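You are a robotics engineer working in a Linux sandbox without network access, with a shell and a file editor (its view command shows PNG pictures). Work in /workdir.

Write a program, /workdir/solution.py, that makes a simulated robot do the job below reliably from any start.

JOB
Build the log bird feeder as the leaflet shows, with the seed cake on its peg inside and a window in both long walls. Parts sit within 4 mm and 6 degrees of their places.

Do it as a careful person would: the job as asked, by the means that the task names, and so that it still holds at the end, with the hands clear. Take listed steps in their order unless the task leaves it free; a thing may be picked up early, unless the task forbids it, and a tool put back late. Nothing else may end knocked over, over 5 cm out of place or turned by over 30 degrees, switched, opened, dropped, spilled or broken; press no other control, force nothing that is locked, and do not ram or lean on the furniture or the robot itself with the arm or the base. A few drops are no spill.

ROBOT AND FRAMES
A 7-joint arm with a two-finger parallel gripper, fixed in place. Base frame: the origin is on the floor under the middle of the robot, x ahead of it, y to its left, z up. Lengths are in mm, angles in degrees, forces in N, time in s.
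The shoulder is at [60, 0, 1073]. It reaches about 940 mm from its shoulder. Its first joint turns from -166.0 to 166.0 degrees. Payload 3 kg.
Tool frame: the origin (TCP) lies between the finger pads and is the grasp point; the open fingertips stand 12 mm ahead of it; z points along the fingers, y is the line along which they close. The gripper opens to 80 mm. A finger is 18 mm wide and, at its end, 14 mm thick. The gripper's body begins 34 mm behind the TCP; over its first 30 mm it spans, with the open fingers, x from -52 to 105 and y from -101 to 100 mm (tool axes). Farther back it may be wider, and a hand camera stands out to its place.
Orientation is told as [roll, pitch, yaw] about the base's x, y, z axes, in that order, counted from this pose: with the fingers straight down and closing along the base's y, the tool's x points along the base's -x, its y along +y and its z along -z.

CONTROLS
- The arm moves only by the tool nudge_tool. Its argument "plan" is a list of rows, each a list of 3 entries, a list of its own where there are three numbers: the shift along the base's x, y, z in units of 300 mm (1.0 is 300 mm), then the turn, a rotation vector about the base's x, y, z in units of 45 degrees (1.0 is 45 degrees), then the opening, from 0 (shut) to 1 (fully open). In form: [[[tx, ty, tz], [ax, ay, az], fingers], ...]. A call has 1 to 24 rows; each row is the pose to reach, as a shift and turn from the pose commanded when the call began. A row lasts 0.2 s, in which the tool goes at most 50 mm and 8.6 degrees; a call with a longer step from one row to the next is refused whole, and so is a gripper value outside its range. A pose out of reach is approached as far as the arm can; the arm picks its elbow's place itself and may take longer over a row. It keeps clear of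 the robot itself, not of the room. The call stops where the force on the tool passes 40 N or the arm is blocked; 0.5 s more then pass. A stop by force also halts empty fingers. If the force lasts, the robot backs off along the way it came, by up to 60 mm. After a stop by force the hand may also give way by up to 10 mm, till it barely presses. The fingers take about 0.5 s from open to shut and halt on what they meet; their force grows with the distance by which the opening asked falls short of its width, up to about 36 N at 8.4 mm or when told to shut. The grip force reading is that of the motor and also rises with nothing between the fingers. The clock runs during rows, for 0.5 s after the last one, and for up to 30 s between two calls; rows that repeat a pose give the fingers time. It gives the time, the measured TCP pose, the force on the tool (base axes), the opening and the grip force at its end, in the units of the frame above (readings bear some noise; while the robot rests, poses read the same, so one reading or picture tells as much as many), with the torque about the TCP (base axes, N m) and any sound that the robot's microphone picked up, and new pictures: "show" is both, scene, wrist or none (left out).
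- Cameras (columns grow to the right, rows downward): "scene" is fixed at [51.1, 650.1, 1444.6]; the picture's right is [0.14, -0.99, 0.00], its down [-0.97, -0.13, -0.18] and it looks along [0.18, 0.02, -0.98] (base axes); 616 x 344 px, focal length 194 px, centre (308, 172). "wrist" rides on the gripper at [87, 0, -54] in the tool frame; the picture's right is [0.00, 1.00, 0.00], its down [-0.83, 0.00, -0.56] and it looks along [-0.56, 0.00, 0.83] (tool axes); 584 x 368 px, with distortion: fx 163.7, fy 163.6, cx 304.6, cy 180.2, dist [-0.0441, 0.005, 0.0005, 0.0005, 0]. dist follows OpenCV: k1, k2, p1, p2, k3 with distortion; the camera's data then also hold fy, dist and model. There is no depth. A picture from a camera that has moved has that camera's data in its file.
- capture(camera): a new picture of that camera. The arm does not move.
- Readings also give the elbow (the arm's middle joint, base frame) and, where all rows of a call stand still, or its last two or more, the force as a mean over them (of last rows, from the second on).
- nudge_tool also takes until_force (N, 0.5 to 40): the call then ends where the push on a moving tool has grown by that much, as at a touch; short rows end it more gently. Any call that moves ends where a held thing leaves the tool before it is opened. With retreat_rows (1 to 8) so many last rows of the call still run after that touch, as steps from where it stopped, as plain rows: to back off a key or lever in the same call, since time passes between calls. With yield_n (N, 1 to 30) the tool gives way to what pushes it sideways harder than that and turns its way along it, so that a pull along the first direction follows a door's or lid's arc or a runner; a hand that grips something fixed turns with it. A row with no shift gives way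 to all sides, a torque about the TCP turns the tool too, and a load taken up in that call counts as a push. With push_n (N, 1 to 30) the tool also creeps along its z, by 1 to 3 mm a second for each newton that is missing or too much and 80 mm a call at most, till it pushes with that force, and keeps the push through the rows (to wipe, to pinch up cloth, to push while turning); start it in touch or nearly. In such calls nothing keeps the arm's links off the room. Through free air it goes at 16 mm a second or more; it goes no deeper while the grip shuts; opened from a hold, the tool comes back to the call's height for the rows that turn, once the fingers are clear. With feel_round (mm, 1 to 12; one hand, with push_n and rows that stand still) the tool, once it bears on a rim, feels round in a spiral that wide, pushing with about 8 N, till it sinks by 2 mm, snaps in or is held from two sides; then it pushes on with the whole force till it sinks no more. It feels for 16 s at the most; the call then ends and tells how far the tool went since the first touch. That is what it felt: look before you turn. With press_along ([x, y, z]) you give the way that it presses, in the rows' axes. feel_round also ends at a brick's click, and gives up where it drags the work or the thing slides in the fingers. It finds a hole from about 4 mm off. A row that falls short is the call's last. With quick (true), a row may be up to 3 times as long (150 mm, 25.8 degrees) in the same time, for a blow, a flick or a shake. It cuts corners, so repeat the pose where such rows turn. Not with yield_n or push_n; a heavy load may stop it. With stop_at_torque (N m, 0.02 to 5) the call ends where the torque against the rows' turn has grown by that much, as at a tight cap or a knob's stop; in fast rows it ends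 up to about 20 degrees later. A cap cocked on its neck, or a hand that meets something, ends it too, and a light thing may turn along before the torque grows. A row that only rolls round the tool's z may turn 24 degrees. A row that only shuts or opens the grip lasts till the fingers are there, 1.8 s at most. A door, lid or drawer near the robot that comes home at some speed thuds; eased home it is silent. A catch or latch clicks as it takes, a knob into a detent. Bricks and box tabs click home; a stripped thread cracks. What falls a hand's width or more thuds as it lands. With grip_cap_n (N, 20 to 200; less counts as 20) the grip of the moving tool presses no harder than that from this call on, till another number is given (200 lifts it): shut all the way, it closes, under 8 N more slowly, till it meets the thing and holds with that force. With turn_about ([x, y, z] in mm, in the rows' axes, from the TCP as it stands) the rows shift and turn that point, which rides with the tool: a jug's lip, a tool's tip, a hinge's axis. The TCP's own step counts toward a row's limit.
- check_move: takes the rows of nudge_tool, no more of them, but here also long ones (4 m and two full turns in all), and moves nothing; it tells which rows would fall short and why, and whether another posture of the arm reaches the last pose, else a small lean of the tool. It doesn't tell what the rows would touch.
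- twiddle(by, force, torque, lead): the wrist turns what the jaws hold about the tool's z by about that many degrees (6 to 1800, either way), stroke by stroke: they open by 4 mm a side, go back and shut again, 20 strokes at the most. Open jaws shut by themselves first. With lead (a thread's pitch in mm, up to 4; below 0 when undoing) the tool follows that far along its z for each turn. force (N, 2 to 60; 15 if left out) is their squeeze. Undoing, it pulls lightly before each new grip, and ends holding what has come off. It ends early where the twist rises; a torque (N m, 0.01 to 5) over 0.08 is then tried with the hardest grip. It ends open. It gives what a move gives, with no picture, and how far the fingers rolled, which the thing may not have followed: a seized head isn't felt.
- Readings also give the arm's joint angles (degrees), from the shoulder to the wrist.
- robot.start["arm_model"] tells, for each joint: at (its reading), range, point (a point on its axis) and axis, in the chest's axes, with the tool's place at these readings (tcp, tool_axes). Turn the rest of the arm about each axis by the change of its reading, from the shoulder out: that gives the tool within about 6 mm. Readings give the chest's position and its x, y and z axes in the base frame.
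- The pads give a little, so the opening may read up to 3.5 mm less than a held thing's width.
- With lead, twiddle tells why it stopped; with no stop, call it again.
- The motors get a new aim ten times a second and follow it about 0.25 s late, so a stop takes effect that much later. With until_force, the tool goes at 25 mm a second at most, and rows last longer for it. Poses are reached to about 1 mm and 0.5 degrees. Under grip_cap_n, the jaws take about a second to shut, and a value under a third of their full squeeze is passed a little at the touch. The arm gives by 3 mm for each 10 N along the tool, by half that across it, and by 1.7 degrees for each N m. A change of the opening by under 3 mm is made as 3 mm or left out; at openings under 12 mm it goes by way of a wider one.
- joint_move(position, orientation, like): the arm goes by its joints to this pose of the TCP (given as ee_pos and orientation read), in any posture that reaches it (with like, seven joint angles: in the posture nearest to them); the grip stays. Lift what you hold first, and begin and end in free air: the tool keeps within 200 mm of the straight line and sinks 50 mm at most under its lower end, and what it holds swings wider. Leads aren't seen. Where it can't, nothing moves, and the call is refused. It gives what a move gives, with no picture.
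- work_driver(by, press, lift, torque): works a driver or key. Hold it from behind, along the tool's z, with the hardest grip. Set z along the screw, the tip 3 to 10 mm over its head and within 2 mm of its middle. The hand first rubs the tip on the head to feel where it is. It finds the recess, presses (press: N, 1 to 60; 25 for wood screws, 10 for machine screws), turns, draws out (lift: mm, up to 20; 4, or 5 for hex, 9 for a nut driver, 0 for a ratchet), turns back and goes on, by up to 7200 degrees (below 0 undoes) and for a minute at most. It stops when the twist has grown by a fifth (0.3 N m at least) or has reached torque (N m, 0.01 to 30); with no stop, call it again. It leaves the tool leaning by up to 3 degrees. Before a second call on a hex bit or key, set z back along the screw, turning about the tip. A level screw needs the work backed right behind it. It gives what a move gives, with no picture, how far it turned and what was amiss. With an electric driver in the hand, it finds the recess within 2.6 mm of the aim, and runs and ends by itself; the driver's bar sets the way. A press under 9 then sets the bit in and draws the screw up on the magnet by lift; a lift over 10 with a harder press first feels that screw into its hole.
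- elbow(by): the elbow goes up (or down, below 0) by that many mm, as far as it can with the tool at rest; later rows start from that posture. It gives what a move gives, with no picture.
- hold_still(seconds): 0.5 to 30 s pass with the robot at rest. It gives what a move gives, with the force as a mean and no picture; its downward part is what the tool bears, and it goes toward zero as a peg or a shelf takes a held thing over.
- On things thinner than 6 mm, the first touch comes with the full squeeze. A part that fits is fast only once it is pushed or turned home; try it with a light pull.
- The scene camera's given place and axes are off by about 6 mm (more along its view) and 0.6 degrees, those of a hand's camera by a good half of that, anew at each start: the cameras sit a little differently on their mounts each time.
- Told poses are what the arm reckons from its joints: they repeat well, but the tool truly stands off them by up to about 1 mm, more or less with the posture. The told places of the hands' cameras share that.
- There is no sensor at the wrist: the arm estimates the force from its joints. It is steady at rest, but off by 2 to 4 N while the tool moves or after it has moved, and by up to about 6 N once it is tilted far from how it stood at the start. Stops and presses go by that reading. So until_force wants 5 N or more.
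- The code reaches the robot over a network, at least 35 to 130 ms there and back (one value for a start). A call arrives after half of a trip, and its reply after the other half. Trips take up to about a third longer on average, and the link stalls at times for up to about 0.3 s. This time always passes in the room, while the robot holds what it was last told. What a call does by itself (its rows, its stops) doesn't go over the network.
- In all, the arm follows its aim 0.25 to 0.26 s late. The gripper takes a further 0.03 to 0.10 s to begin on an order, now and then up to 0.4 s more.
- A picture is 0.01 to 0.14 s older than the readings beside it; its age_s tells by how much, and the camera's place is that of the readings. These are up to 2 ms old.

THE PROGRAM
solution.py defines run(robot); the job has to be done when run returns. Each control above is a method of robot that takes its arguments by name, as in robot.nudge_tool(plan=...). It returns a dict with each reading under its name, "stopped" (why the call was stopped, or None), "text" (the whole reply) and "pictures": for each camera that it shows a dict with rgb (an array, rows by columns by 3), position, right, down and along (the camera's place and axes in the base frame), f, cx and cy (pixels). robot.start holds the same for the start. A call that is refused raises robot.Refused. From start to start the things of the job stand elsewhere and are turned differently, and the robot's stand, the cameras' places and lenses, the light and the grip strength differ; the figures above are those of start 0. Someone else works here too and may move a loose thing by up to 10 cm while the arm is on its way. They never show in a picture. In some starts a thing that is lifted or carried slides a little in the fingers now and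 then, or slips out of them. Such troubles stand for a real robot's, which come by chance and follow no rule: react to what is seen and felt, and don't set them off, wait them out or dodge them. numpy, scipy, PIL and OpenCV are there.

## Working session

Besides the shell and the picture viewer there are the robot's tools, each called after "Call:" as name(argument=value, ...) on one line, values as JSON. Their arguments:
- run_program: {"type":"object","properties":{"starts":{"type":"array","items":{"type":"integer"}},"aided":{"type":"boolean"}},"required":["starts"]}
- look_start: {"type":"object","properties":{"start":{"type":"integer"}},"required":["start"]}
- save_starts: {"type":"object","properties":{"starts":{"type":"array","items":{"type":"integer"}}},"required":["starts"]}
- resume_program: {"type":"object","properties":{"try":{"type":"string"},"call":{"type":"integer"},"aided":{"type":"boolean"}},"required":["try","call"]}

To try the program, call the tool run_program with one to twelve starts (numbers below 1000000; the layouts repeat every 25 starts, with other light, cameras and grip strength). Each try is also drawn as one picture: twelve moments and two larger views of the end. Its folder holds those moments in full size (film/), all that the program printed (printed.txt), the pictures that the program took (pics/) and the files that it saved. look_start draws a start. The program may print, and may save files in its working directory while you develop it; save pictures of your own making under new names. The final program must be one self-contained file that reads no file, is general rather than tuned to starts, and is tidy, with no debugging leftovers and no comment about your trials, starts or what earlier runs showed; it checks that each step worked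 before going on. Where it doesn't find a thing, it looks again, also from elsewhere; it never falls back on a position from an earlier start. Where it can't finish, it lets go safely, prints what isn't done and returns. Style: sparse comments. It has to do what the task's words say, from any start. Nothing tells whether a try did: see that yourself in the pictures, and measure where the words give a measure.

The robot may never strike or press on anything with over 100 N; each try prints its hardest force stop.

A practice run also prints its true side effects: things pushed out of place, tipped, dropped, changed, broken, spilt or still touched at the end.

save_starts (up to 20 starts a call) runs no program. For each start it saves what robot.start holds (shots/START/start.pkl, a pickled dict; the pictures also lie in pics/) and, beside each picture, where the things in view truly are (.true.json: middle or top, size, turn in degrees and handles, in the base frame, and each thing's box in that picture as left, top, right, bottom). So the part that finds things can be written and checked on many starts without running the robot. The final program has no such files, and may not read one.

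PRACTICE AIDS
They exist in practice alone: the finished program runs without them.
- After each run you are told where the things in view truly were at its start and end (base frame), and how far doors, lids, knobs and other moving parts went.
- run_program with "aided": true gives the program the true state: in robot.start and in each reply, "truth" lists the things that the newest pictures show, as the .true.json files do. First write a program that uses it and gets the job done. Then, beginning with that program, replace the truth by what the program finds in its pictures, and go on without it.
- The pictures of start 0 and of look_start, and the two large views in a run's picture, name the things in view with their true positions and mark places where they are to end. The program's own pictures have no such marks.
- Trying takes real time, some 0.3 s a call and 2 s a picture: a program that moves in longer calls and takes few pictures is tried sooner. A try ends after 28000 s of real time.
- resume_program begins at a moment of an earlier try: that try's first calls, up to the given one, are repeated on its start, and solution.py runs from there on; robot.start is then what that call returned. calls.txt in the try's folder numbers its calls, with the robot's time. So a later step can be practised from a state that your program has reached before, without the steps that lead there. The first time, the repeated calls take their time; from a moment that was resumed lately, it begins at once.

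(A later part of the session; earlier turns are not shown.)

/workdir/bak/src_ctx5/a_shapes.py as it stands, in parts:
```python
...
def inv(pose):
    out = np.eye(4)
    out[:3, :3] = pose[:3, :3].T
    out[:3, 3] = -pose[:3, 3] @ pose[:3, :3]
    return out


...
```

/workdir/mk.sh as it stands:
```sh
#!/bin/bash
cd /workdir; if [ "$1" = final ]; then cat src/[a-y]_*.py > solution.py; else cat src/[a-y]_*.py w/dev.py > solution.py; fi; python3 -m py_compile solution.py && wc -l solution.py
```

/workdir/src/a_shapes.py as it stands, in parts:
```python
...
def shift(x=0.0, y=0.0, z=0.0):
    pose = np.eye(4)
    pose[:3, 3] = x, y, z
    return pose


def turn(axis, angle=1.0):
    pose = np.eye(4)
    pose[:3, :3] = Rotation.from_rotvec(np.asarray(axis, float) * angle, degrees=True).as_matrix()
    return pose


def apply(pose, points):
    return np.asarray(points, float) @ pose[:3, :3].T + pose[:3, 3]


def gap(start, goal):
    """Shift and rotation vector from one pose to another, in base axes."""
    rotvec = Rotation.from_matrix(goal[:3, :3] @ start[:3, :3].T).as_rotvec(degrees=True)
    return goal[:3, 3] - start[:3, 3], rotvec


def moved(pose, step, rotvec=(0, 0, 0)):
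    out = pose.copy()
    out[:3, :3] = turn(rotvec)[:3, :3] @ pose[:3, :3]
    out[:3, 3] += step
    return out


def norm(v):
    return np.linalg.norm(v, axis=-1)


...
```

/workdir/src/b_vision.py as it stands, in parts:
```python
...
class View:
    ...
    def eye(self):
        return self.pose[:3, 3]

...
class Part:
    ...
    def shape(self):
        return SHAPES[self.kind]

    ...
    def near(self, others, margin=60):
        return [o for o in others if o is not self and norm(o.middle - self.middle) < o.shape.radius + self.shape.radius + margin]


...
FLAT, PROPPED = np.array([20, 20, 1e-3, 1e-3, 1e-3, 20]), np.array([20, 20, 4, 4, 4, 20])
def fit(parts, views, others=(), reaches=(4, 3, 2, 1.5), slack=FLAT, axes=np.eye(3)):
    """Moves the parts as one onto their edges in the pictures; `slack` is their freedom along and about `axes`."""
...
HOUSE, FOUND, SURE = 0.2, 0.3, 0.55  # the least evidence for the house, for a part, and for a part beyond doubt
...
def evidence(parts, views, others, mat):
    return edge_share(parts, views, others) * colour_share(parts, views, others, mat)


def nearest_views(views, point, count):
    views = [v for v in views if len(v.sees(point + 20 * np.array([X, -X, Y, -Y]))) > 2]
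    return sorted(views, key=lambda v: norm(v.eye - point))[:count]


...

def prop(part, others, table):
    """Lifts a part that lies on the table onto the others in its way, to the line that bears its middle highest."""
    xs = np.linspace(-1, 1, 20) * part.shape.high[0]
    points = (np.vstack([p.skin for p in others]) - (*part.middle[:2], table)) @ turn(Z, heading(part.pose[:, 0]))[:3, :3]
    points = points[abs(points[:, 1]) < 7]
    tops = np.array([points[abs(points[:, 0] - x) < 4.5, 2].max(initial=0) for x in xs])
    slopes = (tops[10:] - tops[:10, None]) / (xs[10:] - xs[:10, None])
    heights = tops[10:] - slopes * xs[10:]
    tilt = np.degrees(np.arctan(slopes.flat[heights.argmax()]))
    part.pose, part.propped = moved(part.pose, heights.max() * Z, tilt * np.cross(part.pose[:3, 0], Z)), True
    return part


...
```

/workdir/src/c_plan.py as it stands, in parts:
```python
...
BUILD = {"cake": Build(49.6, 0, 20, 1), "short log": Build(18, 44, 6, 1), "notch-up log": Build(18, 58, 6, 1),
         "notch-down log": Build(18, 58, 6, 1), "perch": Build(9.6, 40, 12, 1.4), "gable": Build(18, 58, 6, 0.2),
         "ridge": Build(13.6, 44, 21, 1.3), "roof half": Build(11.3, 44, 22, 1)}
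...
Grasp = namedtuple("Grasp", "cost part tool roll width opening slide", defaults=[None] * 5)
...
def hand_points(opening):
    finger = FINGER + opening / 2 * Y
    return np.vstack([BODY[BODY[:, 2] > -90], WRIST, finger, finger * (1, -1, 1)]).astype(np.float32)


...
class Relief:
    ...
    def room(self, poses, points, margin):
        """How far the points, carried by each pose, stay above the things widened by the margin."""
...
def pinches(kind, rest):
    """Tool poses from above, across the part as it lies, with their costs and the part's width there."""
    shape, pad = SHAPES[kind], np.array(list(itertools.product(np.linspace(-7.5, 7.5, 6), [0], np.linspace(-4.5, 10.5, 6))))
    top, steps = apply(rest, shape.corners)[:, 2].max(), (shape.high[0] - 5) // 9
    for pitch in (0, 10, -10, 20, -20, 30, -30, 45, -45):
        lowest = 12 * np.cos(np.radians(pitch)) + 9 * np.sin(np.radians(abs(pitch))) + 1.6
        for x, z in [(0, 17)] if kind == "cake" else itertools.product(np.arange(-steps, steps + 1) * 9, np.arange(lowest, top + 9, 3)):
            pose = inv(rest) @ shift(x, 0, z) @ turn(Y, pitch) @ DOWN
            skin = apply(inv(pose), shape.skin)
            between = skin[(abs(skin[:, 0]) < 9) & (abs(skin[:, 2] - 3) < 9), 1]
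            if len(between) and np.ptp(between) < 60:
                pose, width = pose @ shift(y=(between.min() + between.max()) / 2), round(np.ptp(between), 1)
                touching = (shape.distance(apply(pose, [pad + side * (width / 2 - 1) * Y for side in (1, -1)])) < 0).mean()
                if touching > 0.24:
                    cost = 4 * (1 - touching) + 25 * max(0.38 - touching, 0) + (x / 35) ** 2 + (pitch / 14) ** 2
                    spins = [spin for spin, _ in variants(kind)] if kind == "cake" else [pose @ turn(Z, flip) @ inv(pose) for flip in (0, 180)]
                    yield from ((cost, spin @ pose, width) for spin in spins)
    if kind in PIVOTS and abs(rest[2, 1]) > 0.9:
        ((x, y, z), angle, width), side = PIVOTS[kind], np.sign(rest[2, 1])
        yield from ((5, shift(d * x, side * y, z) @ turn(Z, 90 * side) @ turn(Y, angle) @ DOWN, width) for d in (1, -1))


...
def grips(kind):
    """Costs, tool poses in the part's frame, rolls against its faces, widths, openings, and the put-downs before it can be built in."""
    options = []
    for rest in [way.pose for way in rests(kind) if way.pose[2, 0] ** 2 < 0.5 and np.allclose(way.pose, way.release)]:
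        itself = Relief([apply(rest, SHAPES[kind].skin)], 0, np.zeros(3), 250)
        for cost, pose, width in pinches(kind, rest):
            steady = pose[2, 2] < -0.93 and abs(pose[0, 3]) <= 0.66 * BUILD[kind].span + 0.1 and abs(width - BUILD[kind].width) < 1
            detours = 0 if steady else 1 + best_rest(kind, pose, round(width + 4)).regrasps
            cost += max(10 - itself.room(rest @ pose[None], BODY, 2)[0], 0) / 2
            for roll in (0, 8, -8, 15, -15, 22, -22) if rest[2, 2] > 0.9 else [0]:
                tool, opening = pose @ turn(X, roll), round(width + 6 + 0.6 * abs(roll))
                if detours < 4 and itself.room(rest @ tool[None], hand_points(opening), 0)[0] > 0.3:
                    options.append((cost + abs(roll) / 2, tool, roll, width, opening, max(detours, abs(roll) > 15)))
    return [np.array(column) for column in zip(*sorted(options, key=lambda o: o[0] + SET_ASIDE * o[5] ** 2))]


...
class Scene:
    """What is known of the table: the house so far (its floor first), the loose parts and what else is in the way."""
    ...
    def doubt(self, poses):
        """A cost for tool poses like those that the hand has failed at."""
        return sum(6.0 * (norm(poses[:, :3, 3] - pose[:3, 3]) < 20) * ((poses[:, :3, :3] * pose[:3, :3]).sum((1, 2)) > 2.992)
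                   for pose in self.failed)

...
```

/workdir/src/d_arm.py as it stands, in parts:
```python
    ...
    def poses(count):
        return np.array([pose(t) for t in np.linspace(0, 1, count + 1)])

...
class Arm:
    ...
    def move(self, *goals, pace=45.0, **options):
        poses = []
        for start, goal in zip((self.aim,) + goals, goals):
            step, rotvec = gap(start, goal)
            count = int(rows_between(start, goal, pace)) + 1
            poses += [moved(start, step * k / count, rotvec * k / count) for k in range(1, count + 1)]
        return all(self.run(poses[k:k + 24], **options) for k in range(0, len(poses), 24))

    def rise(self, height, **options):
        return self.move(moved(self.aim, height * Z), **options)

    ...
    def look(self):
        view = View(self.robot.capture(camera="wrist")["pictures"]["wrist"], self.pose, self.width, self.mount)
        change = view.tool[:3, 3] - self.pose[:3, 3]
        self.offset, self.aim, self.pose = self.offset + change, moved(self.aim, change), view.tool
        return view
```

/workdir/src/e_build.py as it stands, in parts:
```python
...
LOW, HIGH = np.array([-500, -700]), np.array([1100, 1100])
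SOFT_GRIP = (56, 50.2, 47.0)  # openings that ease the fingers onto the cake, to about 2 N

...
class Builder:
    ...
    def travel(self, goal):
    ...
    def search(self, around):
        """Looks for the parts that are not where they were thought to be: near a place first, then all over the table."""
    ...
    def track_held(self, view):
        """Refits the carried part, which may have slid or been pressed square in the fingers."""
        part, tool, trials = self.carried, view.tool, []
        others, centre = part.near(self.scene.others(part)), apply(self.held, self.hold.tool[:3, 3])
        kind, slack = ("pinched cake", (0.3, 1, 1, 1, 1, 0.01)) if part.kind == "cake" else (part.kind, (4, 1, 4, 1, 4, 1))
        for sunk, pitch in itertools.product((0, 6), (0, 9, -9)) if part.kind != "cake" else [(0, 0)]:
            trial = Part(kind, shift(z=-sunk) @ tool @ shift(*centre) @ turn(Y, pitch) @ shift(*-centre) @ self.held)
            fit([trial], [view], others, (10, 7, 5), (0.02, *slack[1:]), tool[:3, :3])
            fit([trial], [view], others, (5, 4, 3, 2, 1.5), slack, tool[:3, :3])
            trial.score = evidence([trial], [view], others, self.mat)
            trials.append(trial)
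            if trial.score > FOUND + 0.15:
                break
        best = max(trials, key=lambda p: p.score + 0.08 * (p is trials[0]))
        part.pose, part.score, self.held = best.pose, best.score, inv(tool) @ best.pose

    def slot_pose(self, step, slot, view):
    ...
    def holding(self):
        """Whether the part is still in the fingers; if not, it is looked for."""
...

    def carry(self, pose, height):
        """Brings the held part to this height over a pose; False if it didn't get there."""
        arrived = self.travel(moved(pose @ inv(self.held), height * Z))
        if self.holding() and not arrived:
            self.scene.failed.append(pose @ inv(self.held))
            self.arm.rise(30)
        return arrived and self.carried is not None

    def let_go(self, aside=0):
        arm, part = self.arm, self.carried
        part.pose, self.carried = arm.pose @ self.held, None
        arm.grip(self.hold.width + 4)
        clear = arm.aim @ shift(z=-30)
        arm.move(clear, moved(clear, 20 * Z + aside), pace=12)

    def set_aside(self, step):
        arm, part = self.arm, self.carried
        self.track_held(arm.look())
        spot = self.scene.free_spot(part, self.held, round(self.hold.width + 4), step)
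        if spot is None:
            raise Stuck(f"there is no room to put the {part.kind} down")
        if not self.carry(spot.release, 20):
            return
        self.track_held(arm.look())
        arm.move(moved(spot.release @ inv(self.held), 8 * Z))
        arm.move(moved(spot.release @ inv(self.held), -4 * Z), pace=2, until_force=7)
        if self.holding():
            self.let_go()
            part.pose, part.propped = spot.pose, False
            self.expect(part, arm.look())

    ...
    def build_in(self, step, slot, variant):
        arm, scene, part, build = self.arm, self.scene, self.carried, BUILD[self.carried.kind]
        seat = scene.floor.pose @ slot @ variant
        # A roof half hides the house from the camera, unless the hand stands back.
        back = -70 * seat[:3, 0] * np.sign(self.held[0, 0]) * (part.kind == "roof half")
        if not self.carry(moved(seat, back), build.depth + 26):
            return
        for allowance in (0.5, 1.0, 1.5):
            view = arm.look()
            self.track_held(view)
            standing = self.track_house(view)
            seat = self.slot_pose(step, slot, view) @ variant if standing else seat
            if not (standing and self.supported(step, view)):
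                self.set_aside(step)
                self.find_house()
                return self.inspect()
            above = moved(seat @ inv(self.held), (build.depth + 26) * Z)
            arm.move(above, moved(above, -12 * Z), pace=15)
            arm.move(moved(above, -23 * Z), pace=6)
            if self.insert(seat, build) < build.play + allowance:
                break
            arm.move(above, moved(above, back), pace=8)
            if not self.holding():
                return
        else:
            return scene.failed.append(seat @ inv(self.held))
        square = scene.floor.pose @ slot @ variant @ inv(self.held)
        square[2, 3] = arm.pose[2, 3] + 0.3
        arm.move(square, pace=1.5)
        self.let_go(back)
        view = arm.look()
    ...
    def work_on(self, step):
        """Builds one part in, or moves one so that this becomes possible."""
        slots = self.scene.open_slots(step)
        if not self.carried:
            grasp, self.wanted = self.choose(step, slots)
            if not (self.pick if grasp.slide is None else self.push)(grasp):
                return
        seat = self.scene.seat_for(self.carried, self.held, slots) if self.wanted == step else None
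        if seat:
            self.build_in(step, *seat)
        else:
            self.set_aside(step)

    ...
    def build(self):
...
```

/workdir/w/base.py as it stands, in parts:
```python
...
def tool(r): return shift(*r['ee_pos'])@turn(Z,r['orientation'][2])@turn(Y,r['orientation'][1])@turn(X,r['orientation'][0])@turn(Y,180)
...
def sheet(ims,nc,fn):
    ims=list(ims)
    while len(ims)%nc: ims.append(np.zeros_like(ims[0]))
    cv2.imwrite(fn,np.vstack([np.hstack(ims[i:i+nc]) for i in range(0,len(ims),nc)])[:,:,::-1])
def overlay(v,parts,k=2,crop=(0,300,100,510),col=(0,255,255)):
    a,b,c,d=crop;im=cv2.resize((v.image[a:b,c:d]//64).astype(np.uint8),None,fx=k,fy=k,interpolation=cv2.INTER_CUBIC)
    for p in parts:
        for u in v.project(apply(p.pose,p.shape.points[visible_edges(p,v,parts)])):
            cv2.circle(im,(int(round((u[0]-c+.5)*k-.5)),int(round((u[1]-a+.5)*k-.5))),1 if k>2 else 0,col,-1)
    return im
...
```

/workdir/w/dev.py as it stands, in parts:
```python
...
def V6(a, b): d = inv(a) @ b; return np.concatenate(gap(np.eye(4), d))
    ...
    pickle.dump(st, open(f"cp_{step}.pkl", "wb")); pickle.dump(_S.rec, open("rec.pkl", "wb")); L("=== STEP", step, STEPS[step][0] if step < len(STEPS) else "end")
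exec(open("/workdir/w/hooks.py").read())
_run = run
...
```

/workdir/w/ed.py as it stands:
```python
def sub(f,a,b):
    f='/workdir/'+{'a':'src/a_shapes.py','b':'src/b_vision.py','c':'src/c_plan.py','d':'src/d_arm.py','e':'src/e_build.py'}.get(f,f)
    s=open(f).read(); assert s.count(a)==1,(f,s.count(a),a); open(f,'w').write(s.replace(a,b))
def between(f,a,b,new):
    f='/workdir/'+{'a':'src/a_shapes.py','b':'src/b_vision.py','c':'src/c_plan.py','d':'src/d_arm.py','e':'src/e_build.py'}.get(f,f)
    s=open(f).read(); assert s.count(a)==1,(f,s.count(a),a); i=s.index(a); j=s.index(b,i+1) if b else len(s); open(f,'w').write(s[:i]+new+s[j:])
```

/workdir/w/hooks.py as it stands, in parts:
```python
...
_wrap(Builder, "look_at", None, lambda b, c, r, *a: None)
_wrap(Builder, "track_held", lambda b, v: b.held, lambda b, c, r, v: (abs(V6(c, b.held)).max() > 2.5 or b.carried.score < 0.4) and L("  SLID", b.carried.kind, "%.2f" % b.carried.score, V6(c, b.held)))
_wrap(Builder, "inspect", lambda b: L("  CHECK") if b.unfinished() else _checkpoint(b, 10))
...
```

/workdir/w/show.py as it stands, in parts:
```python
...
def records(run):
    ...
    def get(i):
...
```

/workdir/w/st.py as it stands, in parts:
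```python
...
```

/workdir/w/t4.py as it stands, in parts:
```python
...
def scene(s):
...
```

View /workdir/w/a.png

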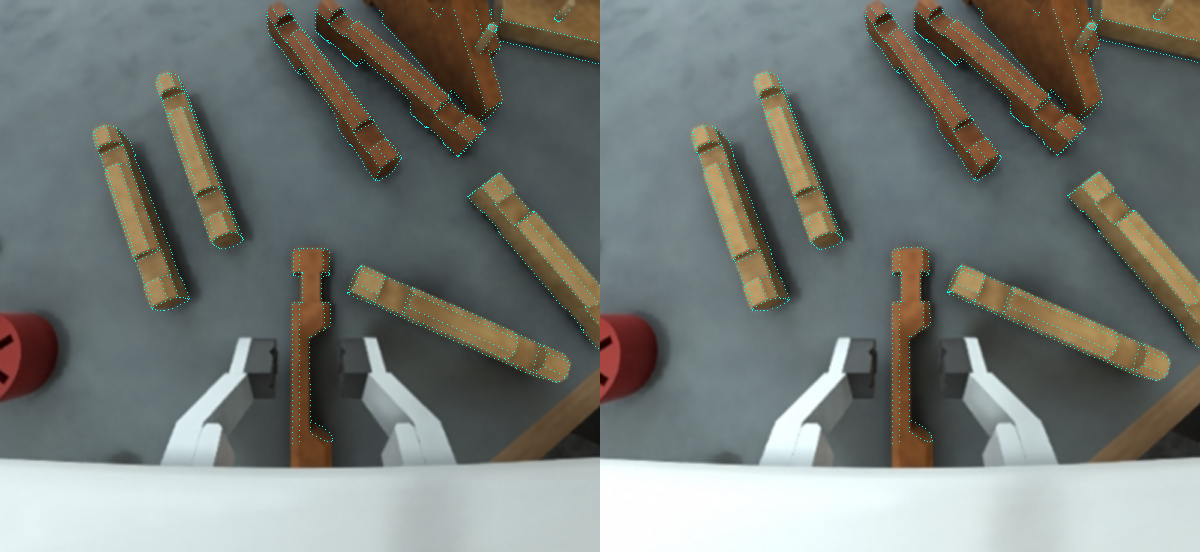

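```bash
cd /workdir/w; grep -n 'settle(\|coarse' ../src/*.py; python - <<'E'
import glob,re,numpy as np,collections
R=collections.defaultdict(list)
for f in glob.glob('/workdir/runs/04[1-4]_*/log.txt'):
    for l in open(f):
        m=re.search(r'pick (.*?) \[',l)
        if m: kind=m.group(1)
        m=re.search(r'  held ([\d.]+) ',l)
        if m: R[kind].append(float(m.group(1)))
for k,v in R.items(): print(k,len(v),np.sort(v)[:12],np.median(v))
E
cat t13.py
```

```text
../src/b_vision.py:375:def settle(part, views, others, mat, coarse=4):
../src/b_vision.py:380:    fit([part], close, others, (coarse * scale, 0.75 * coarse * scale, 3, 2, 1.5), slack)
../src/b_vision.py:433:            tried.append(settle(prop(guess, others, table) if part.propped else guess, views, others, mat))
../src/b_vision.py:470:            found += [settle(prop(p, known, table) if lift else p, views, known, mat) for p in guesses([(kind, roll)], spot, yaw, table)]
../src/e_build.py:185:        trial = settle(copy.copy(part), [view], self.scene.others(part), self.mat)
cake 50 [0.08 0.1  0.14 0.21 0.23 0.23 0.23 0.23 0.25 0.26 0.26 0.27] 0.36
short log 264 [0.34 0.43 0.43 0.44 0.45 0.46 0.46 0.47 0.47 0.47 0.48 0.48] 0.67
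notch-up log 93 [0.42 0.43 0.44 0.45 0.48 0.49 0.49 0.5  0.51 0.52 0.52 0.53] 0.61
notch-down log 92 [0.3  0.38 0.44 0.45 0.45 0.46 0.46 0.46 0.47 0.48 0.48 0.49] 0.57
perch 56 [0.43 0.45 0.46 0.46 0.49 0.5  0.52 0.54 0.55 0.55 0.56 0.56] 0.61
gable 175 [0.02 0.05 0.11 0.12 0.14 0.14 0.17 0.17 0.19 0.29 0.37 0.4 ] 0.5
ridge 44 [0.37 0.38 0.39 0.43 0.45 0.46 0.46 0.47 0.48 0.49 0.5  0.51] 0.54
roof half 173 [0.37 0.41 0.44 0.46 0.46 0.47 0.47 0.48 0.48 0.48 0.48 0.48] 0.55
from st import *
import re,sys
def V6(a, b): d = inv(a) @ b; return np.concatenate(gap(np.eye(4), d))
for run in sys.argv[1:]:
    rec,get=records(run); folder=glob.glob(f'/workdir/runs/{run}*')[0]
    L=open(folder+'/log.txt').read().split('\n'); items=[]
    for l in L:
        m=re.search(r'pick .* at \[(.*?)\]',l)
        if m: at=np.array(m.group(1).split(),float)
        m=re.search(r'held ([\d.]+) \[(.*?)\]',l)
        if m: items.append((float(m.group(1)),np.array(m.group(2).split(),float),at))
    for i,(s,d,at) in zip([i for i,r in enumerate(rec) if r['tag']=='held'],items):
        r,v,P=get(i); me=[p for p,x in zip(P,r['parts']) if x[2]=='me'][0]; after=me.pose.copy()
        b=Builder.__new__(Builder); b.mat=r['mat']; b.carried=me; b.scene=Scene(r['table'],P[0],[],None); b.scene.loose=P[1:]
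        b.held=inv(v.tool)@after@inv(shift(*d[:3])@turn(d[3:])); b.hold=Grasp(0,me,shift(*at))
        b.track_held(v); e=V6(after,me.pose)
        if abs(e).max()>0.5 or abs(me.score-s)>0.06: print(run,i,me.kind,s,'%.2f'%me.score,'old',d,'change',e)
```

```bash
cd /workdir/w; cat > e3.py <<'E'
from ed import *
between('b','def settle(','def prop(','''def refit(part, views, others, mat):
    """Fits a loose part to the views and scores it."""
    scale = max([1] + [300 / norm(v.eye - part.middle) for v in views])
    slack = (PROPPED if part.propped or abs(part.pose[2, 0]) > 0.9 else FLAT) * (1, 1, 1, 1, 1, 1e-4 if part.kind == "cake" else 1)
    fit([part], views, others, (4 * scale, 3 * scale, 3, 2, 1.5), slack)
    part.score = evidence([part], views, others, mat)
    return part


def settle(part, views, others, mat):
    return refit(part, nearest_views(views, part.middle, 3), others, mat)


''')
sub('e','trial = settle(copy.copy(part), [view]','trial = refit(copy.copy(part), [view]')
sub('e','''        for sunk, pitch in itertools.product((0, 6), (0, 9, -9)) if part.kind != "cake" else [(0, 0)]:
''','''        for sunk, pitch in SLIDES[:1] if part.kind == "cake" else SLIDES:
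''')
sub('e','''SOFT_GRIP = ''','''SLIDES = sorted(itertools.product(range(0, 31, 6), (0, 9, -9, 18, -18)), key=norm)  # how far a part may sink and tip in the fingers
SOFT_GRIP = ''')
between('e','    def carry(','    def let_go(','''    def carry(self, pose, height):
        """Brings the held part to this height over a pose and looks at how it sits in the fingers; False if it didn't get there."""
        arrived = self.travel(moved(pose @ inv(self.held), height * Z))
        if not self.holding():
            return False
        if arrived:
            self.track_held(self.arm.look())
        else:
            self.scene.failed.append(pose @ inv(self.held))
            self.arm.rise(30)
        return arrived

    def sure_of_hold(self):
        return self.carried.kind == "cake" or self.carried.score > 0.8 * FOUND

''')
sub('e','''        if not self.carry(spot.release, 20):
            return
        self.track_held(arm.look())
        arm.move(moved(spot.release @ inv(self.held), 8 * Z))
''','''        if not self.carry(spot.release, 38):
            return
        if self.sure_of_hold():
            arm.move(moved(spot.release @ inv(self.held), 8 * Z), pace=15)
''')
sub('e','''        if not self.carry(moved(seat, back), build.depth + 26):
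            return
        for allowance in (0.5, 1.0, 1.5):
            view = arm.look()
            self.track_held(view)
''','''        planned = apply(self.held, part.shape.corners)
        if not self.carry(moved(seat, back), build.depth + 38) or norm(apply(self.held, part.shape.corners) - planned).max() > 8:
            return
        for allowance in (0.5, 1.0, 1.5):
            if not self.sure_of_hold():
                return
            arm.move(moved(seat @ inv(self.held), back + (build.depth + 14) * Z), pace=15)
            view = arm.look()
            self.track_held(view)
''')
sub('e','''            above = moved(seat @ inv(self.held), (build.depth + 26) * Z)
            arm.move(above, moved(above, -12 * Z), pace=15)
            arm.move(moved(above, -23 * Z), pace=6)
''','''            above = moved(seat @ inv(self.held), (build.depth + 14) * Z)
            arm.move(above, pace=15)
            arm.move(moved(above, -11 * Z), pace=6)
''')
sub('e','''            arm.move(above, moved(above, back), pace=8)
''','''            arm.move(above, pace=6)
''')
sub('e','''if self.wanted == step else None''','''if self.wanted == step and self.sure_of_hold() else None''')
sub('c','''        return sum(6.0 * (norm(poses[:, :3, 3] - pose[:3, 3]) < 20) * ((poses[:, :3, :3] * pose[:3, :3]).sum((1, 2)) > 2.992)
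                   for pose in self.failed)''','''        alike = [(norm(poses[:, :3, 3] - pose[:3, 3]) < 20) & ((poses[:, :3, :3] * pose[:3, :3]).sum((1, 2)) > 2.992) for pose in self.failed]
        return 6.0 * np.sum(alike, axis=0) ** 2''')
sub('c','''np.radians(abs(pitch))) + 1.6
''','''np.radians(abs(pitch))) + (9.2 if kind == "roof half" else 1.6)
''')
sub('c','''                tool, opening = pose @ turn(X, roll), round(width + 6 + 0.6 * abs(roll))
                if detours < 4 and itself.room(rest @ tool[None], hand_points(opening), 0)[0] > 0.3:
                    options.append((cost + abs(roll) / 2, tool, roll, width, opening, max(detours, abs(roll) > 15)))
''','''                tool, least = pose @ turn(X, roll), round(width + 6 + 0.6 * abs(roll))
                for opening in (least,) if roll else (least, least + 6):
                    if detours < 4 and itself.room(rest @ tool[None], hand_points(opening), 0 if roll else 1.5)[0] > 0.3:
                        options.append((cost + abs(roll) / 2, tool, roll, width, opening, max(detours, abs(roll) > 15)))
                        break
''')
E
cat > t21.py <<'E'
from st import *
for kind in BUILD:
    t=time.time(); c,p,r,w,o,d=grips(kind)
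    print(kind,len(c),'%.1fs'%(time.time()-t),{int(k):int((d==k).sum()) for k in set(d)},'wide',int(((o-w>9)&(r==0)).sum()),[(round(c[k],1),p[k][:3,3].round(1).tolist(),int(o[k])) for k in range(0,6,2)])
E
OMP_NUM_THREADS=1 python t21.py; python e3.py; OMP_NUM_THREADS=1 python t21.py; OMP_NUM_THREADS=1 python t13.py 044_start445 041_start311 043_start435 044_start440| cut -c1-200
```

```text
cake 168 0.1s {0: 120, 1: 48} wide 0 [(np.float64(1.3), [0.0, 0.0, 17.0], 56), (np.float64(1.3), [0.0, 0.0, 17.0], 56), (np.float64(1.3), [0.0, 0.0, 17.0], 56)]
short log 6180 3.4s {0: 1106, 1: 2048, 2: 158, 3: 2868} wide 0 [(np.float64(0.7), [0.0, 0.0, 13.6], 24), (np.float64(0.7), [0.0, 0.0, 16.6], 24), (np.float64(0.7), [0.0, 0.0, 15.0], 24)]
notch-up log 5427 3.4s {0: 551, 1: 1750, 2: 150, 3: 2976} wide 0 [(np.float64(1.9), [-36.0, 0.0, 13.6], 24), (np.float64(1.9), [-36.0, 0.0, 16.6], 24), (np.float64(1.9), [36.0, 0.0, 13.6], 24)]
notch-down log 6399 3.3s {0: 1413, 1: 2099, 2: 132, 3: 2755} wide 0 [(np.float64(1.9), [-36.0, 0.0, 15.0], 24), (np.float64(1.9), [36.0, 0.0, 15.0], 24), (np.float64(1.9), [-36.0, 0.0, 13.6], 24)]
perch 4099 0.9s {0: 1520, 1: 2203, 2: 376} wide 0 [(np.float64(2.0), [-0.0, 0.0, 22.6], 16), (np.float64(2.0), [0.0, 0.0, 25.6], 16), (np.float64(2.0), [-0.0, 0.0, 28.6], 16)]
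gable 12243 3.0s {0: 4355, 1: 7076, 2: 812} wide 0 [(np.float64(0.0), [0.0, 0.0, 25.6], 24), (np.float64(0.0), [-0.0, 0.0, 28.6], 24), (np.float64(0.1), [-9.0, 0.0, 25.6], 24)]
ridge 17465 4.4s {0: 3424, 1: 10753, 2: 185, 3: 3103} wide 0 [(np.float64(0.0), [0.0, 0.0, 16.6], 20), (np.float64(0.0), [0.0, 0.0, 19.6], 20), (np.float64(0.0), [-0.0, 0.0, 22.6], 20)]
roof half 1848 0.7s {0: 490, 1: 1358} wide 0 [(np.float64(1.3), [0.0, 17.0, 19.6], 17), (np.float64(1.4), [-9.0, 17.0, 19.6], 17), (np.float64(1.4), [9.0, 17.0, 19.6], 17)]
cake 168 0.2s {0: 120, 1: 48} wide 0 [(np.float64(1.3), [0.0, 0.0, 17.0], 56), (np.float64(1.3), [0.0, 0.0, 17.0], 56), (np.float64(1.3), [0.0, 0.0, 17.0], 56)]
short log 6116 2.9s {0: 1106, 1: 2032, 2: 152, 3: 2826} wide 0 [(np.float64(0.7), [0.0, 0.0, 13.6], 24), (np.float64(0.7), [0.0, 0.0, 16.6], 24), (np.float64(0.7), [0.0, 0.0, 15.0], 24)]
notch-up log 5371 3.2s {0: 548, 1: 1744, 2: 126, 3: 2953} wide 164 [(np.float64(1.9), [-36.0, 0.0, 13.6], 24), (np.float64(1.9), [-36.0, 0.0, 16.6], 24), (np.float64(1.9), [36.0, 0.0, 13.6], 24)]
notch-down log 6343 3.4s {0: 1410, 1: 2088, 2: 114, 3: 2731} wide 164 [(np.float64(1.9), [-36.0, 0.0, 15.0], 24), (np.float64(1.9), [36.0, 0.0, 15.0], 24), (np.float64(1.9), [-36.0, 0.0, 13.6], 24)]
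perch 4089 0.9s {0: 1520, 1: 2197, 2: 372} wide 0 [(np.float64(2.0), [-0.0, 0.0, 22.6], 16), (np.float64(2.0), [0.0, 0.0, 25.6], 16), (np.float64(2.0), [-0.0, 0.0, 28.6], 16)]
gable 12101 3.1s {0: 4313, 1: 6990, 2: 798} wide 12 [(np.float64(0.0), [0.0, 0.0, 25.6], 24), (np.float64(0.0), [-0.0, 0.0, 28.6], 24), (np.float64(0.1), [-9.0, 0.0, 25.6], 24)]
ridge 16903 4.7s {0: 3390, 1: 10493, 2: 138, 3: 2882} wide 0 [(np.float64(0.0), [0.0, 0.0, 16.6], 20), (np.float64(0.0), [0.0, 0.0, 19.6], 20), (np.float64(0.0), [-0.0, 0.0, 22.6], 20)]
roof half 1266 0.4s {0: 336, 1: 930} wide 0 [(np.float64(2.0), [-0.0, 17.0, 21.2], 17), (np.float64(2.1), [-9.0, 17.0, 21.2], 17), (np.float64(2.1), [9.0, 17.0, 21.2], 17)]
044_start445 26 short log 0.34 0.67 old [ 0.38  0.29 -8.14  0.45 -2.63 -0.11] change [-0.84 -0.17 -3.34 -0.49  2.82 -0.03]
044_start445 67 gable 0.14 0.40 old [-2.63 -0.87 -6.81  1.47  2.69 -0.45] change [  2.22   2.69 -23.08   1.75  -2.37  -0.02]
044_start445 69 gable 0.12 0.38 old [-1.4  -0.31  0.14 -0.04  0.55  0.18] change [  1.65   1.8  -22.     0.16  -0.47   0.3 ]
044_start445 71 gable 0.14 0.42 old [-1.18  0.19 -1.64 -0.12  3.04  0.04] change [  2.35   0.74 -15.32  -1.    -2.84  -0.19]
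044_start445 73 gable 0.17 0.40 old [-2.03  0.97  1.21  0.7   2.56  0.34] change [  2.91  -0.74 -17.09  -2.06  -1.91  -1.02]
044_start445 75 gable 0.17 0.32 old [-0.08 -0.52  1.62 -0.71 -0.71 -0.17] change [  0.9    0.2  -17.71  -1.18  -0.88  -0.83]
044_start445 76 gable 0.11 0.28 old [-0.9  -0.94 -0.23 -0.61  2.09 -0.72] change [  2.76   1.28 -17.44  -0.81  -2.71  -0.43]
```

```bash
cd /workdir/w; cat > e4.py <<'E'
from ed import *
sub('e','''        """Refits the carried part, which may have slid or been pressed square in the fingers."""''','''        """Refits the carried part, which may have slid or been pressed square in the fingers; False if it has slid far."""''')
sub('e','''        part.pose, part.score, self.held = best.pose, best.score, inv(tool) @ best.pose
''','''        slid = norm(best.skin - apply(tool @ self.held, best.shape.skin)).max()
        part.pose, part.score, self.held = best.pose, best.score, inv(tool) @ best.pose
        return slid < 8
''')
between('e','    def carry(','    def sure_of_hold(','''    def carry(self, pose, height):
        """Brings the held part to this height over a pose; False if it didn't get there, or not as it was held."""
        arrived = self.travel(moved(pose @ inv(self.held), height * Z))
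        if self.holding() and not arrived:
            self.scene.failed.append(pose @ inv(self.held))
            self.arm.rise(30)
        return arrived and self.carried is not None and self.track_held(self.arm.look())

''')
sub('e','''        planned = apply(self.held, part.shape.corners)
        if not self.carry(moved(seat, back), build.depth + 38) or norm(apply(self.held, part.shape.corners) - planned).max() > 8:
            return
        for allowance in (0.5, 1.0, 1.5):
            if not self.sure_of_hold():
                return
            arm.move(moved(seat @ inv(self.held), back + (build.depth + 14) * Z), pace=15)
            view = arm.look()
            self.track_held(view)
''','''        if not (self.carry(moved(seat, back), build.depth + 38) and self.sure_of_hold()):
            return
        for allowance in (0.5, 1.0, 1.5):
            arm.move(moved(seat @ inv(self.held), back + (build.depth + 14) * Z), pace=15)
            if not self.holding():
                return
            view = arm.look()
            if not (self.track_held(view) and self.sure_of_hold()):
                return
''')
sub('e','''            arm.move(above, pace=6)
            if not self.holding():
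                return
''','''            arm.move(above, pace=6)
''')
sub('w/hooks.py','(abs(V6(c, b.held)).max() > 2.5 or b.carried.score < 0.4)','(abs(V6(c, b.held)).max() > 7 or b.carried.score < 0.35)')
E
python e4.py; cd ..; ./mk.sh; sed -n '/def build_in/,/def check_seat/p' src/e_build.py; grep -h -B12 'INSERT FAILED' runs/044_start444/log.txt | cut -c1-150 | head -60
```

```text
1937 solution.py
    def build_in(self, step, slot, variant):
        arm, scene, part, build = self.arm, self.scene, self.carried, BUILD[self.carried.kind]
        seat = scene.floor.pose @ slot @ variant
        # A roof half hides the house from the camera, unless the hand stands back.
        back = -70 * seat[:3, 0] * np.sign(self.held[0, 0]) * (part.kind == "roof half")
        if not (self.carry(moved(seat, back), build.depth + 38) and self.sure_of_hold()):
            return
        for allowance in (0.5, 1.0, 1.5):
            arm.move(moved(seat @ inv(self.held), back + (build.depth + 14) * Z), pace=15)
            if not self.holding():
                return
            view = arm.look()
            if not (self.track_held(view) and self.sure_of_hold()):
                return
            standing = self.track_house(view)
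            seat = self.slot_pose(step, slot, view) @ variant if standing else seat
            if not (standing and self.supported(step, view)):
                self.set_aside(step)
                self.find_house()
                return self.inspect()
            above = moved(seat @ inv(self.held), (build.depth + 14) * Z)
            arm.move(above, pace=15)
            arm.move(moved(above, -11 * Z), pace=6)
            if self.insert(seat, build) < build.play + allowance:
                break
            arm.move(above, pace=6)
        else:
            return scene.failed.append(seat @ inv(self.held))
        square = scene.floor.pose @ slot @ variant @ inv(self.held)
        square[2, 3] = arm.pose[2, 3] + 0.3
        arm.move(square, pace=1.5)
        self.let_go(back)
        view = arm.look()
        self.track_house(view)
        part.step, part.slot = step, slot if part.kind == "roof half" else slot @ variant
        scene.loose.remove(part)
        scene.house.append(part)
        self.check_seat(part, view)
        if abs(arm.joints[2]) > 25:
            arm.straighten()

    def check_seat(self, part, view):
 222  364  631 === STEP 5 short log
 222  364  631 pick short log [136. 667. 752.] c1.3 at [ 0.  0. 20.] dir [ 0.  0. -1.] close [ 0. -1.  0.] open 40
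 224  369  635   there True short log 0.84 [-0.26 -0.87  0.    0.   -0.   -0.14]
 227  374  639   grip 17.2 37.0
 231  381  648   held 0.48 [-0.01 -0.34 -0.19  0.21  1.73 -0.05] w 17.2
 231  381  648   house True [0.56] [-0.01 -0.02 -0.34 -0.   -0.    0.07]
 231  381  648   slot [-0.26 -0.03  0.   -0.   -0.    0.11]
 233  383  651   insert from [ 0.08  0.13  8.94 -0.19 -0.17 -0.16]
 234  385  654      down [-1.07  0.05  1.74 -0.09  0.53 -0.26] [-1.9, -1.2, 7.3]
 235  387  659      ring [-0.24  0.51  2.34  0.1   0.33  0.55] [-0.4, -0.1, 5.4]
 236  390  665      ring [ 0.31  0.16  2.04 -0.2   0.43  0.54] [0.2, 1.4, 3.3]
 237  393  672      ring [ 1.01 -0.38  2.13  0.2   0.53  0.55] [-2.4, 1.1, 3.4]
 237  393  672   INSERT FAILED 2.1
 239  395  677   held 0.47 [-0.01 -0.05 -0.06 -0.34  0.25 -0.06] w 17.2
 239  395  678   house True [0.43] [ 0.22 -0.18 -0.12  0.    0.    0.12]
 239  395  678   slot [-0.37  0.01 -0.   -0.   -0.    0.13]
 241  397  680   insert from [-0.03  0.38  8.57 -0.13 -0.22 -0.05]
 242  399  684      down [-0.93  0.05  2.87 -0.13 -0.02 -0.05] [0.6, -0.6, 0.7]
 243  401  687      ring [ 0.55  0.45  2.47 -0.03  0.18  0.46] [-0.2, -1.8, 5.2]
 244  404  693      ring [ 0.59  0.28  2.37 -0.33  0.28  0.45] [-0.6, 1.5, 4.0]
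 245  407  699      ring [ 1.3   0.2   2.47 -0.03  0.08  0.46] [0.2, 1.1, 5.7]
 246  411  706      ring [ 1.47  0.43  2.17 -0.23  0.38  0.55] [0.6, 1.3, 3.7]
 246  411  706   INSERT FAILED 2.2
 248  412  710   held 0.50 [-0.08 -0.12  0.07 -0.04  0.2  -0.  ] w 17.2
 248  412  710   house True [0.41] [-0.54 -0.29 -0.12  0.    0.    0.12]
 248  412  710   slot [-0.54  0.03 -0.   -0.   -0.    0.12]
 250  414  712   insert from [ 0.1   0.53  8.37 -0.27  0.08 -0.16]
 251  416  715      down [-1.48  0.4   1.77 -0.27  0.78 -0.16] [-0.4, -3.1, 8.0]
 252  418  719      ring [-0.88  0.63  2.17  0.12  0.48  0.45] [1.4, -1.5, 3.4]
 253  421  723      ring [0.3  0.23 2.37 0.02 0.38 0.25] [1.0, 0.7, 2.3]
 254  424  729      ring [ 0.62  0.18  2.47 -0.18  0.28  0.64] [0.9, 1.9, 2.7]
 254  424  729   INSERT FAILED 2.5
--
 293  489  804   there True perch 0.75 [-0.67  0.84  2.05  0.23  0.84 -0.38]
 296  493  807   grip 9.1 36.3
 299  498  813   held 0.65 [ 1.16  0.34 -0.89  0.03 -0.62 -0.04] w 9.1
 299  498  813   house True [0.44] [-0.11 -0.26 -0.39 -0.    0.   -0.04]
 299  498  813   slot [-0.  0.  0.  0. -0.  0.]
 301  500  816   insert from [ 0.68  0.08 14.78 -0.14 -0.07 -0.21]
 302  501  817      down [ 0.25  0.19 12.38 -0.14 -0.07 -0.21] [0.1, -0.7, 1.3]
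 303  503  821      ring [ 0.72  0.06 11.08  0.06  0.13 -0.12] [1.9, -4.1, -0.9]
 304  505  823      down [ 0.36 -0.11  2.08  0.06  0.03 -0.12] [-0.4, -1.7, 3.3]
 305  507  827      ring [0.36 0.12 1.98 0.06 0.13 0.38] [0.6, -2.8, 2.7]
 306  510  831      ring [0.42 0.19 1.98 0.06 0.13 0.48] [-1.9, -3.1, 4.1]
 307  513  836      ring [0.43 0.11 1.98 0.16 0.13 0.28] [1.4, -3.2, 3.8]
 307  513  836   INSERT FAILED 2.0
```

```bash
cd /workdir/w; cat > t22.py <<'E'
from st import *
def V6(a, b): d = inv(a) @ b; return np.concatenate(gap(np.eye(4), d))
run=sys.argv[1]; rec,get=records(run); ims=[]
for i,r in enumerate(rec):
    if r['tag']=='held' and [k for k,_,w in r['parts'] if w=='me']==['short log']:
        r,v,P=get(i); me=[p for p,x in zip(P,r['parts']) if x[2]=='me'][0]; O=me.near(P); s=evidence([me],[v],O,r['mat'])
        if s>0.52: continue
        print(i,'%.2f'%s,V6(v.tool,me.pose)[:3])
        for sunk,pitch in itertools.product((0,3,6),(0,-3,3)):
            t=Part(me.kind,shift(z=-sunk)@me.pose@turn(Y,pitch))
            fit([t],[v],O,(10,7,5),(0.02,1,4,1,4,1),v.tool[:3,:3]); fit([t],[v],O,(5,4,3,2,1.5),(4,1,4,1,4,1),v.tool[:3,:3])
            print('   ',sunk,pitch,'%.2f'%evidence([t],[v],O,r['mat']),V6(me.pose,t.pose))
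        ims.append(overlay(v,[me],4,(0,300,230,380))); break
sheet(ims,1,'a.png')
E
OMP_NUM_THREADS=1 python t22.py 044_start444; awk '$1>=254 && $1<=268' ../runs/044_start444/log.txt | cut -c1-150
```

```text
54 0.48 [-0.2   0.3  19.25]
    0 0 0.47 [ 0.01  0.05  0.05  0.11  0.07 -0.03]
    0 -3 0.69 [ 0.31 -0.17 -1.37 -0.29 -1.69  0.09]
    0 3 0.47 [ 0.03  0.09  0.09  0.18  0.1  -0.04]
    3 0 0.69 [ 0.31 -0.16 -1.37 -0.26 -1.69  0.09]
    3 -3 0.69 [ 0.3  -0.19 -1.38 -0.34 -1.69  0.09]
    3 3 0.47 [ 0.03  0.01  0.08 -0.    0.1  -0.01]
    6 0 0.69 [ 0.3  -0.18 -1.37 -0.34 -1.69  0.09]
    6 -3 0.69 [ 0.3  -0.2  -1.38 -0.36 -1.69  0.09]
    6 3 0.69 [ 0.3  -0.19 -1.38 -0.36 -1.68  0.09]
 254  424  729      ring [ 0.62  0.18  2.47 -0.18  0.28  0.64] [0.9, 1.9, 2.7]
 254  424  729   INSERT FAILED 2.5
 258  428  735   house True [0.56] [ 0.42  0.23 -0.01 -0.    0.   -0.14]
 258  428  735   slot [ 0.58 -0.02 -0.    0.    0.    0.13]
 258  428  735     seat short log 0.77 [-0.25  0.22  0.25 -0.15 -0.18 -0.13] 0.6
 258  428  735   seated 0.77 [ 0.33  0.19 -0.    0.    0.   -0.  ]
 258  428  735 pick short log [161. 814. 752.] c5.1 at [-18.   0.  21.] dir [ 0.17  0.   -0.98] close [0. 1. 0.] open 40
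 260  434  740   there True short log 0.75 [ 0.97 -0.48  0.    0.    0.   -0.09]
 263  438  744   grip 17.2 36.8
 266  443  751   held 0.67 [-0.51  0.57  0.24  0.24  0.33  0.11] w 17.2
 266  443  751   house True [0.56] [ 0.14 -0.11 -0.06 -0.   -0.   -0.01]
 266  443  751   slot [-0.39  0.04  0.   -0.   -0.    0.11]
 268  446  754   insert from [ 0.43 -0.05  8.71  0.05  0.33 -0.24]
```

View /workdir/w/a.png

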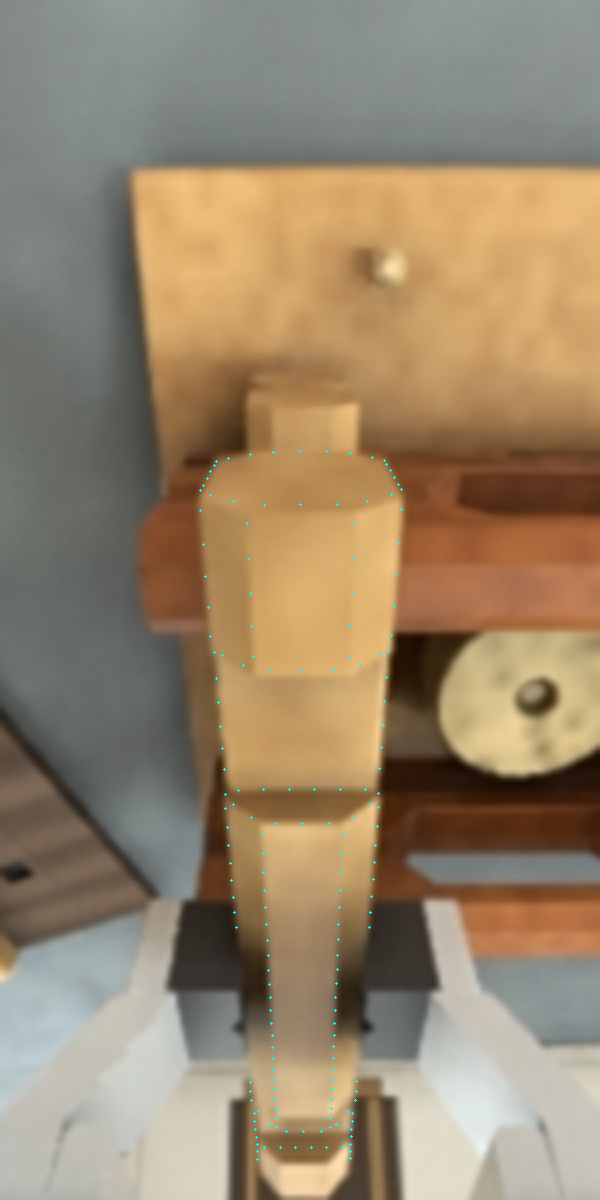

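```bash
cd /workdir/w; cat > e5.py <<'E'
from ed import *
sub('e','''SLIDES = sorted(itertools.product(range(0, 31, 6), (0, 9, -9, 18, -18)), key=norm)''','''SLIDES = sorted(itertools.product((0, 4, 9, 16, 23, 30), (0, 8, -8, 16, -16)), key=norm)''')
sub('e','''            if trial.score > FOUND + 0.15:
''','''            if max(p.score for p in trials) > max(0.68 - 0.05 * len(trials), FOUND + 0.12):
''')
sub('e','p.score + 0.08 * (p is trials[0])','p.score + 0.04 * (p is trials[0])')
E
python e5.py; cat > t23.py <<'E'
from st import *
import re,sys,collections
def V6(a, b): d = inv(a) @ b; return np.concatenate(gap(np.eye(4), d))
R=collections.defaultdict(list)
for folder in sorted(f for a in sys.argv[1:] for f in glob.glob(f'/workdir/runs/{a}*')):
    run=os.path.basename(folder); rec,get=records(run); items=[]
    for l in open(folder+'/log.txt'):
        m=re.search(r'pick .* at \[(.*?)\]',l)
        if m: at=np.array(m.group(1).split(),float)
        m=re.search(r'  held ([\d.]+) \[(.*?)\]',l)
        if m: items.append([float(m.group(1)),np.array(m.group(2).split(),float),at,None])
        m=re.search(r'(inserted|INSERT FAILED) (.*)',l)
        if m and float(m.group(2))<2.7: items[-1][3]=float(m.group(2))
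    for i,(s,d,at,lv) in zip([i for i,r in enumerate(rec) if r['tag']=='held'],items):
        if lv is None: continue
        r,v,P=get(i); me=[p for p,x in zip(P,r['parts']) if x[2]=='me'][0]; after=me.pose.copy()
        b=Builder.__new__(Builder); b.mat=r['mat']; b.carried=me; b.scene=Scene(r['table'],P[0],[],None); b.scene.loose=P[1:]
        b.held=inv(v.tool)@after@inv(shift(*d[:3])@turn(d[3:])); b.hold=Grasp(0,me,shift(*at))
        t=time.time(); b.track_held(v); e=V6(after,me.pose); R[me.kind].append((lv,lv+e[2],s,me.score,time.time()-t))
        if abs(e).max()>0.7: print(run,i,me.kind,s,'%.2f'%me.score,'level',lv,'old',d,'change',e)
for k,v in R.items():
    v=np.array(v); print(k,len(v),'old',np.percentile(v[:,0],[0,5,50,95,100]),'new',np.percentile(v[:,1],[0,5,50,95,100]),'time %.2f'%v[:,4].mean())
E
(OMP_NUM_THREADS=1 python t23.py 043 > o1.txt &  OMP_NUM_THREADS=1 python t23.py 044 > o2.txt; wait); cut -c1-190 o1.txt o2.txt
```

```text
043_start430 33 short log 0.5 0.60 level 1.7 old [-0.12 -0.02 -1.39  0.07 -0.94  0.  ] change [-0.17 -0.01 -1.17 -0.02  1.12 -0.01]
043_start433 50 short log 0.48 0.65 level 1.7 old [ 0.05  0.01 -1.55  0.21 -1.8  -0.31] change [-0.32  0.03 -1.23  0.05  1.57  0.02]
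043_start433 72 gable 0.53 0.58 level -0.9 old [-0.61 -0.12 -1.7  -0.24  1.51 -0.18] change [ 0.53  0.09  0.9   0.19 -2.35 -0.11]
043_start435 66 gable 0.41 0.37 level -0.7 old [-2.77  0.25 -5.54  0.03  4.98 -0.2 ] change [-0.53 -0.1  -0.24  0.13  1.97 -0.29]
043_start436 51 short log 0.46 0.66 level 1.9 old [ 0.08 -0.3  -1.42  0.16 -1.63 -0.2 ] change [-0.34 -0.04 -1.91 -0.09  1.57 -0.03]
043_start436 68 gable 0.61 0.65 level -0.5 old [ 0.58 -0.05 -0.07  0.23  0.03 -0.13] change [ 0.61  0.12  0.04  0.08 -2.3   0.06]
cake 12 old [-2.   -1.78 -0.9   0.17  0.5 ] new [-2.   -1.78 -0.9   0.17  0.49] time 0.01
short log 75 old [-0.4  -0.13  0.4   1.23  1.9 ] new [-0.4  -0.13  0.39  0.73  1.3 ] time 0.03
notch-up log 24 old [-0.3  -0.28  0.15  0.58  0.7 ] new [-0.3  -0.28  0.15  0.59  0.7 ] time 0.05
notch-down log 24 old [-0.3  -0.3   0.2   0.68  0.9 ] new [-0.44 -0.3   0.2   0.7   0.9 ] time 0.07
perch 12 old [0.6  0.66 1.15 1.48 1.7 ] new [0.58 0.65 1.16 1.48 1.7 ] time 0.04
gable 24 old [-1.1  -1.   -0.25  0.08  0.1 ] new [-1.1  -1.   -0.2   0.09  0.1 ] time 0.13
ridge 12 old [0.1  0.27 0.6  1.04 1.1 ] new [0.11 0.22 0.6  1.06 1.11] time 0.04
roof half 25 old [-1.   -0.54  0.3   1.16  2.1 ] new [-1.   -0.54  0.3   1.16  2.1 ] time 0.08
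044_start439 94 roof half 0.47 0.61 level 2.4 old [ 0.6  -1.27 -4.23 -2.14 -0.81 -0.04] change [-0.15  1.01 -2.99  2.53  0.77  0.11]
044_start444 54 short log 0.48 0.69 level 2.1 old [-0.01 -0.34 -0.19  0.21  1.73 -0.05] change [ 0.3  -0.18 -1.38 -0.32 -1.69  0.09]
044_start444 56 short log 0.47 0.62 level 2.2 old [-0.01 -0.05 -0.06 -0.34  0.25 -0.06] change [ 0.31 -0.1  -1.37 -0.19 -1.75  0.05]
044_start444 58 short log 0.5 0.64 level 2.5 old [-0.08 -0.12  0.07 -0.04  0.2  -0.  ] change [ 0.27 -0.11 -1.29 -0.22 -1.57  0.05]
044_start447 66 gable 0.57 0.62 level -1.3 old [-0.21  0.29 -1.23 -0.05  1.23  0.13] change [ 0.07 -0.09  0.87 -0.14 -2.16 -0.07]
cake 12 old [-1.6  -1.54 -1.05  0.39  0.5 ] new [-1.58 -1.54 -1.04  0.39  0.5 ] time 0.01
short log 75 old [-0.7  -0.2   0.3   1.55  2.5 ] new [-0.7 -0.2  0.3  0.9  1.9] time 0.04
notch-up log 24 old [-0.6  -0.55  0.1   0.48  0.7 ] new [-0.61 -0.56  0.1   0.48  0.69] time 0.06
notch-down log 24 old [-0.4  -0.28  0.25  0.6   0.7 ] new [-0.4  -0.28  0.25  0.61  0.7 ] time 0.08
perch 13 old [0.9  0.9  1.   1.64 2.  ] new [0.88 0.89 1.   1.64 2.  ] time 0.05
gable 24 old [-1.3  -1.08 -0.5   0.28  0.4 ] new [-1.1  -0.9  -0.46  0.28  0.41] time 0.12
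ridge 12 old [0.3  0.46 0.85 1.   1.  ] new [0.31 0.47 0.94 1.12 1.15] time 0.10
roof half 25 old [-0.6  -0.38  0.2   0.98  2.4 ] new [-0.6  -0.55  0.1   0.88  1.  ] time 0.09
```

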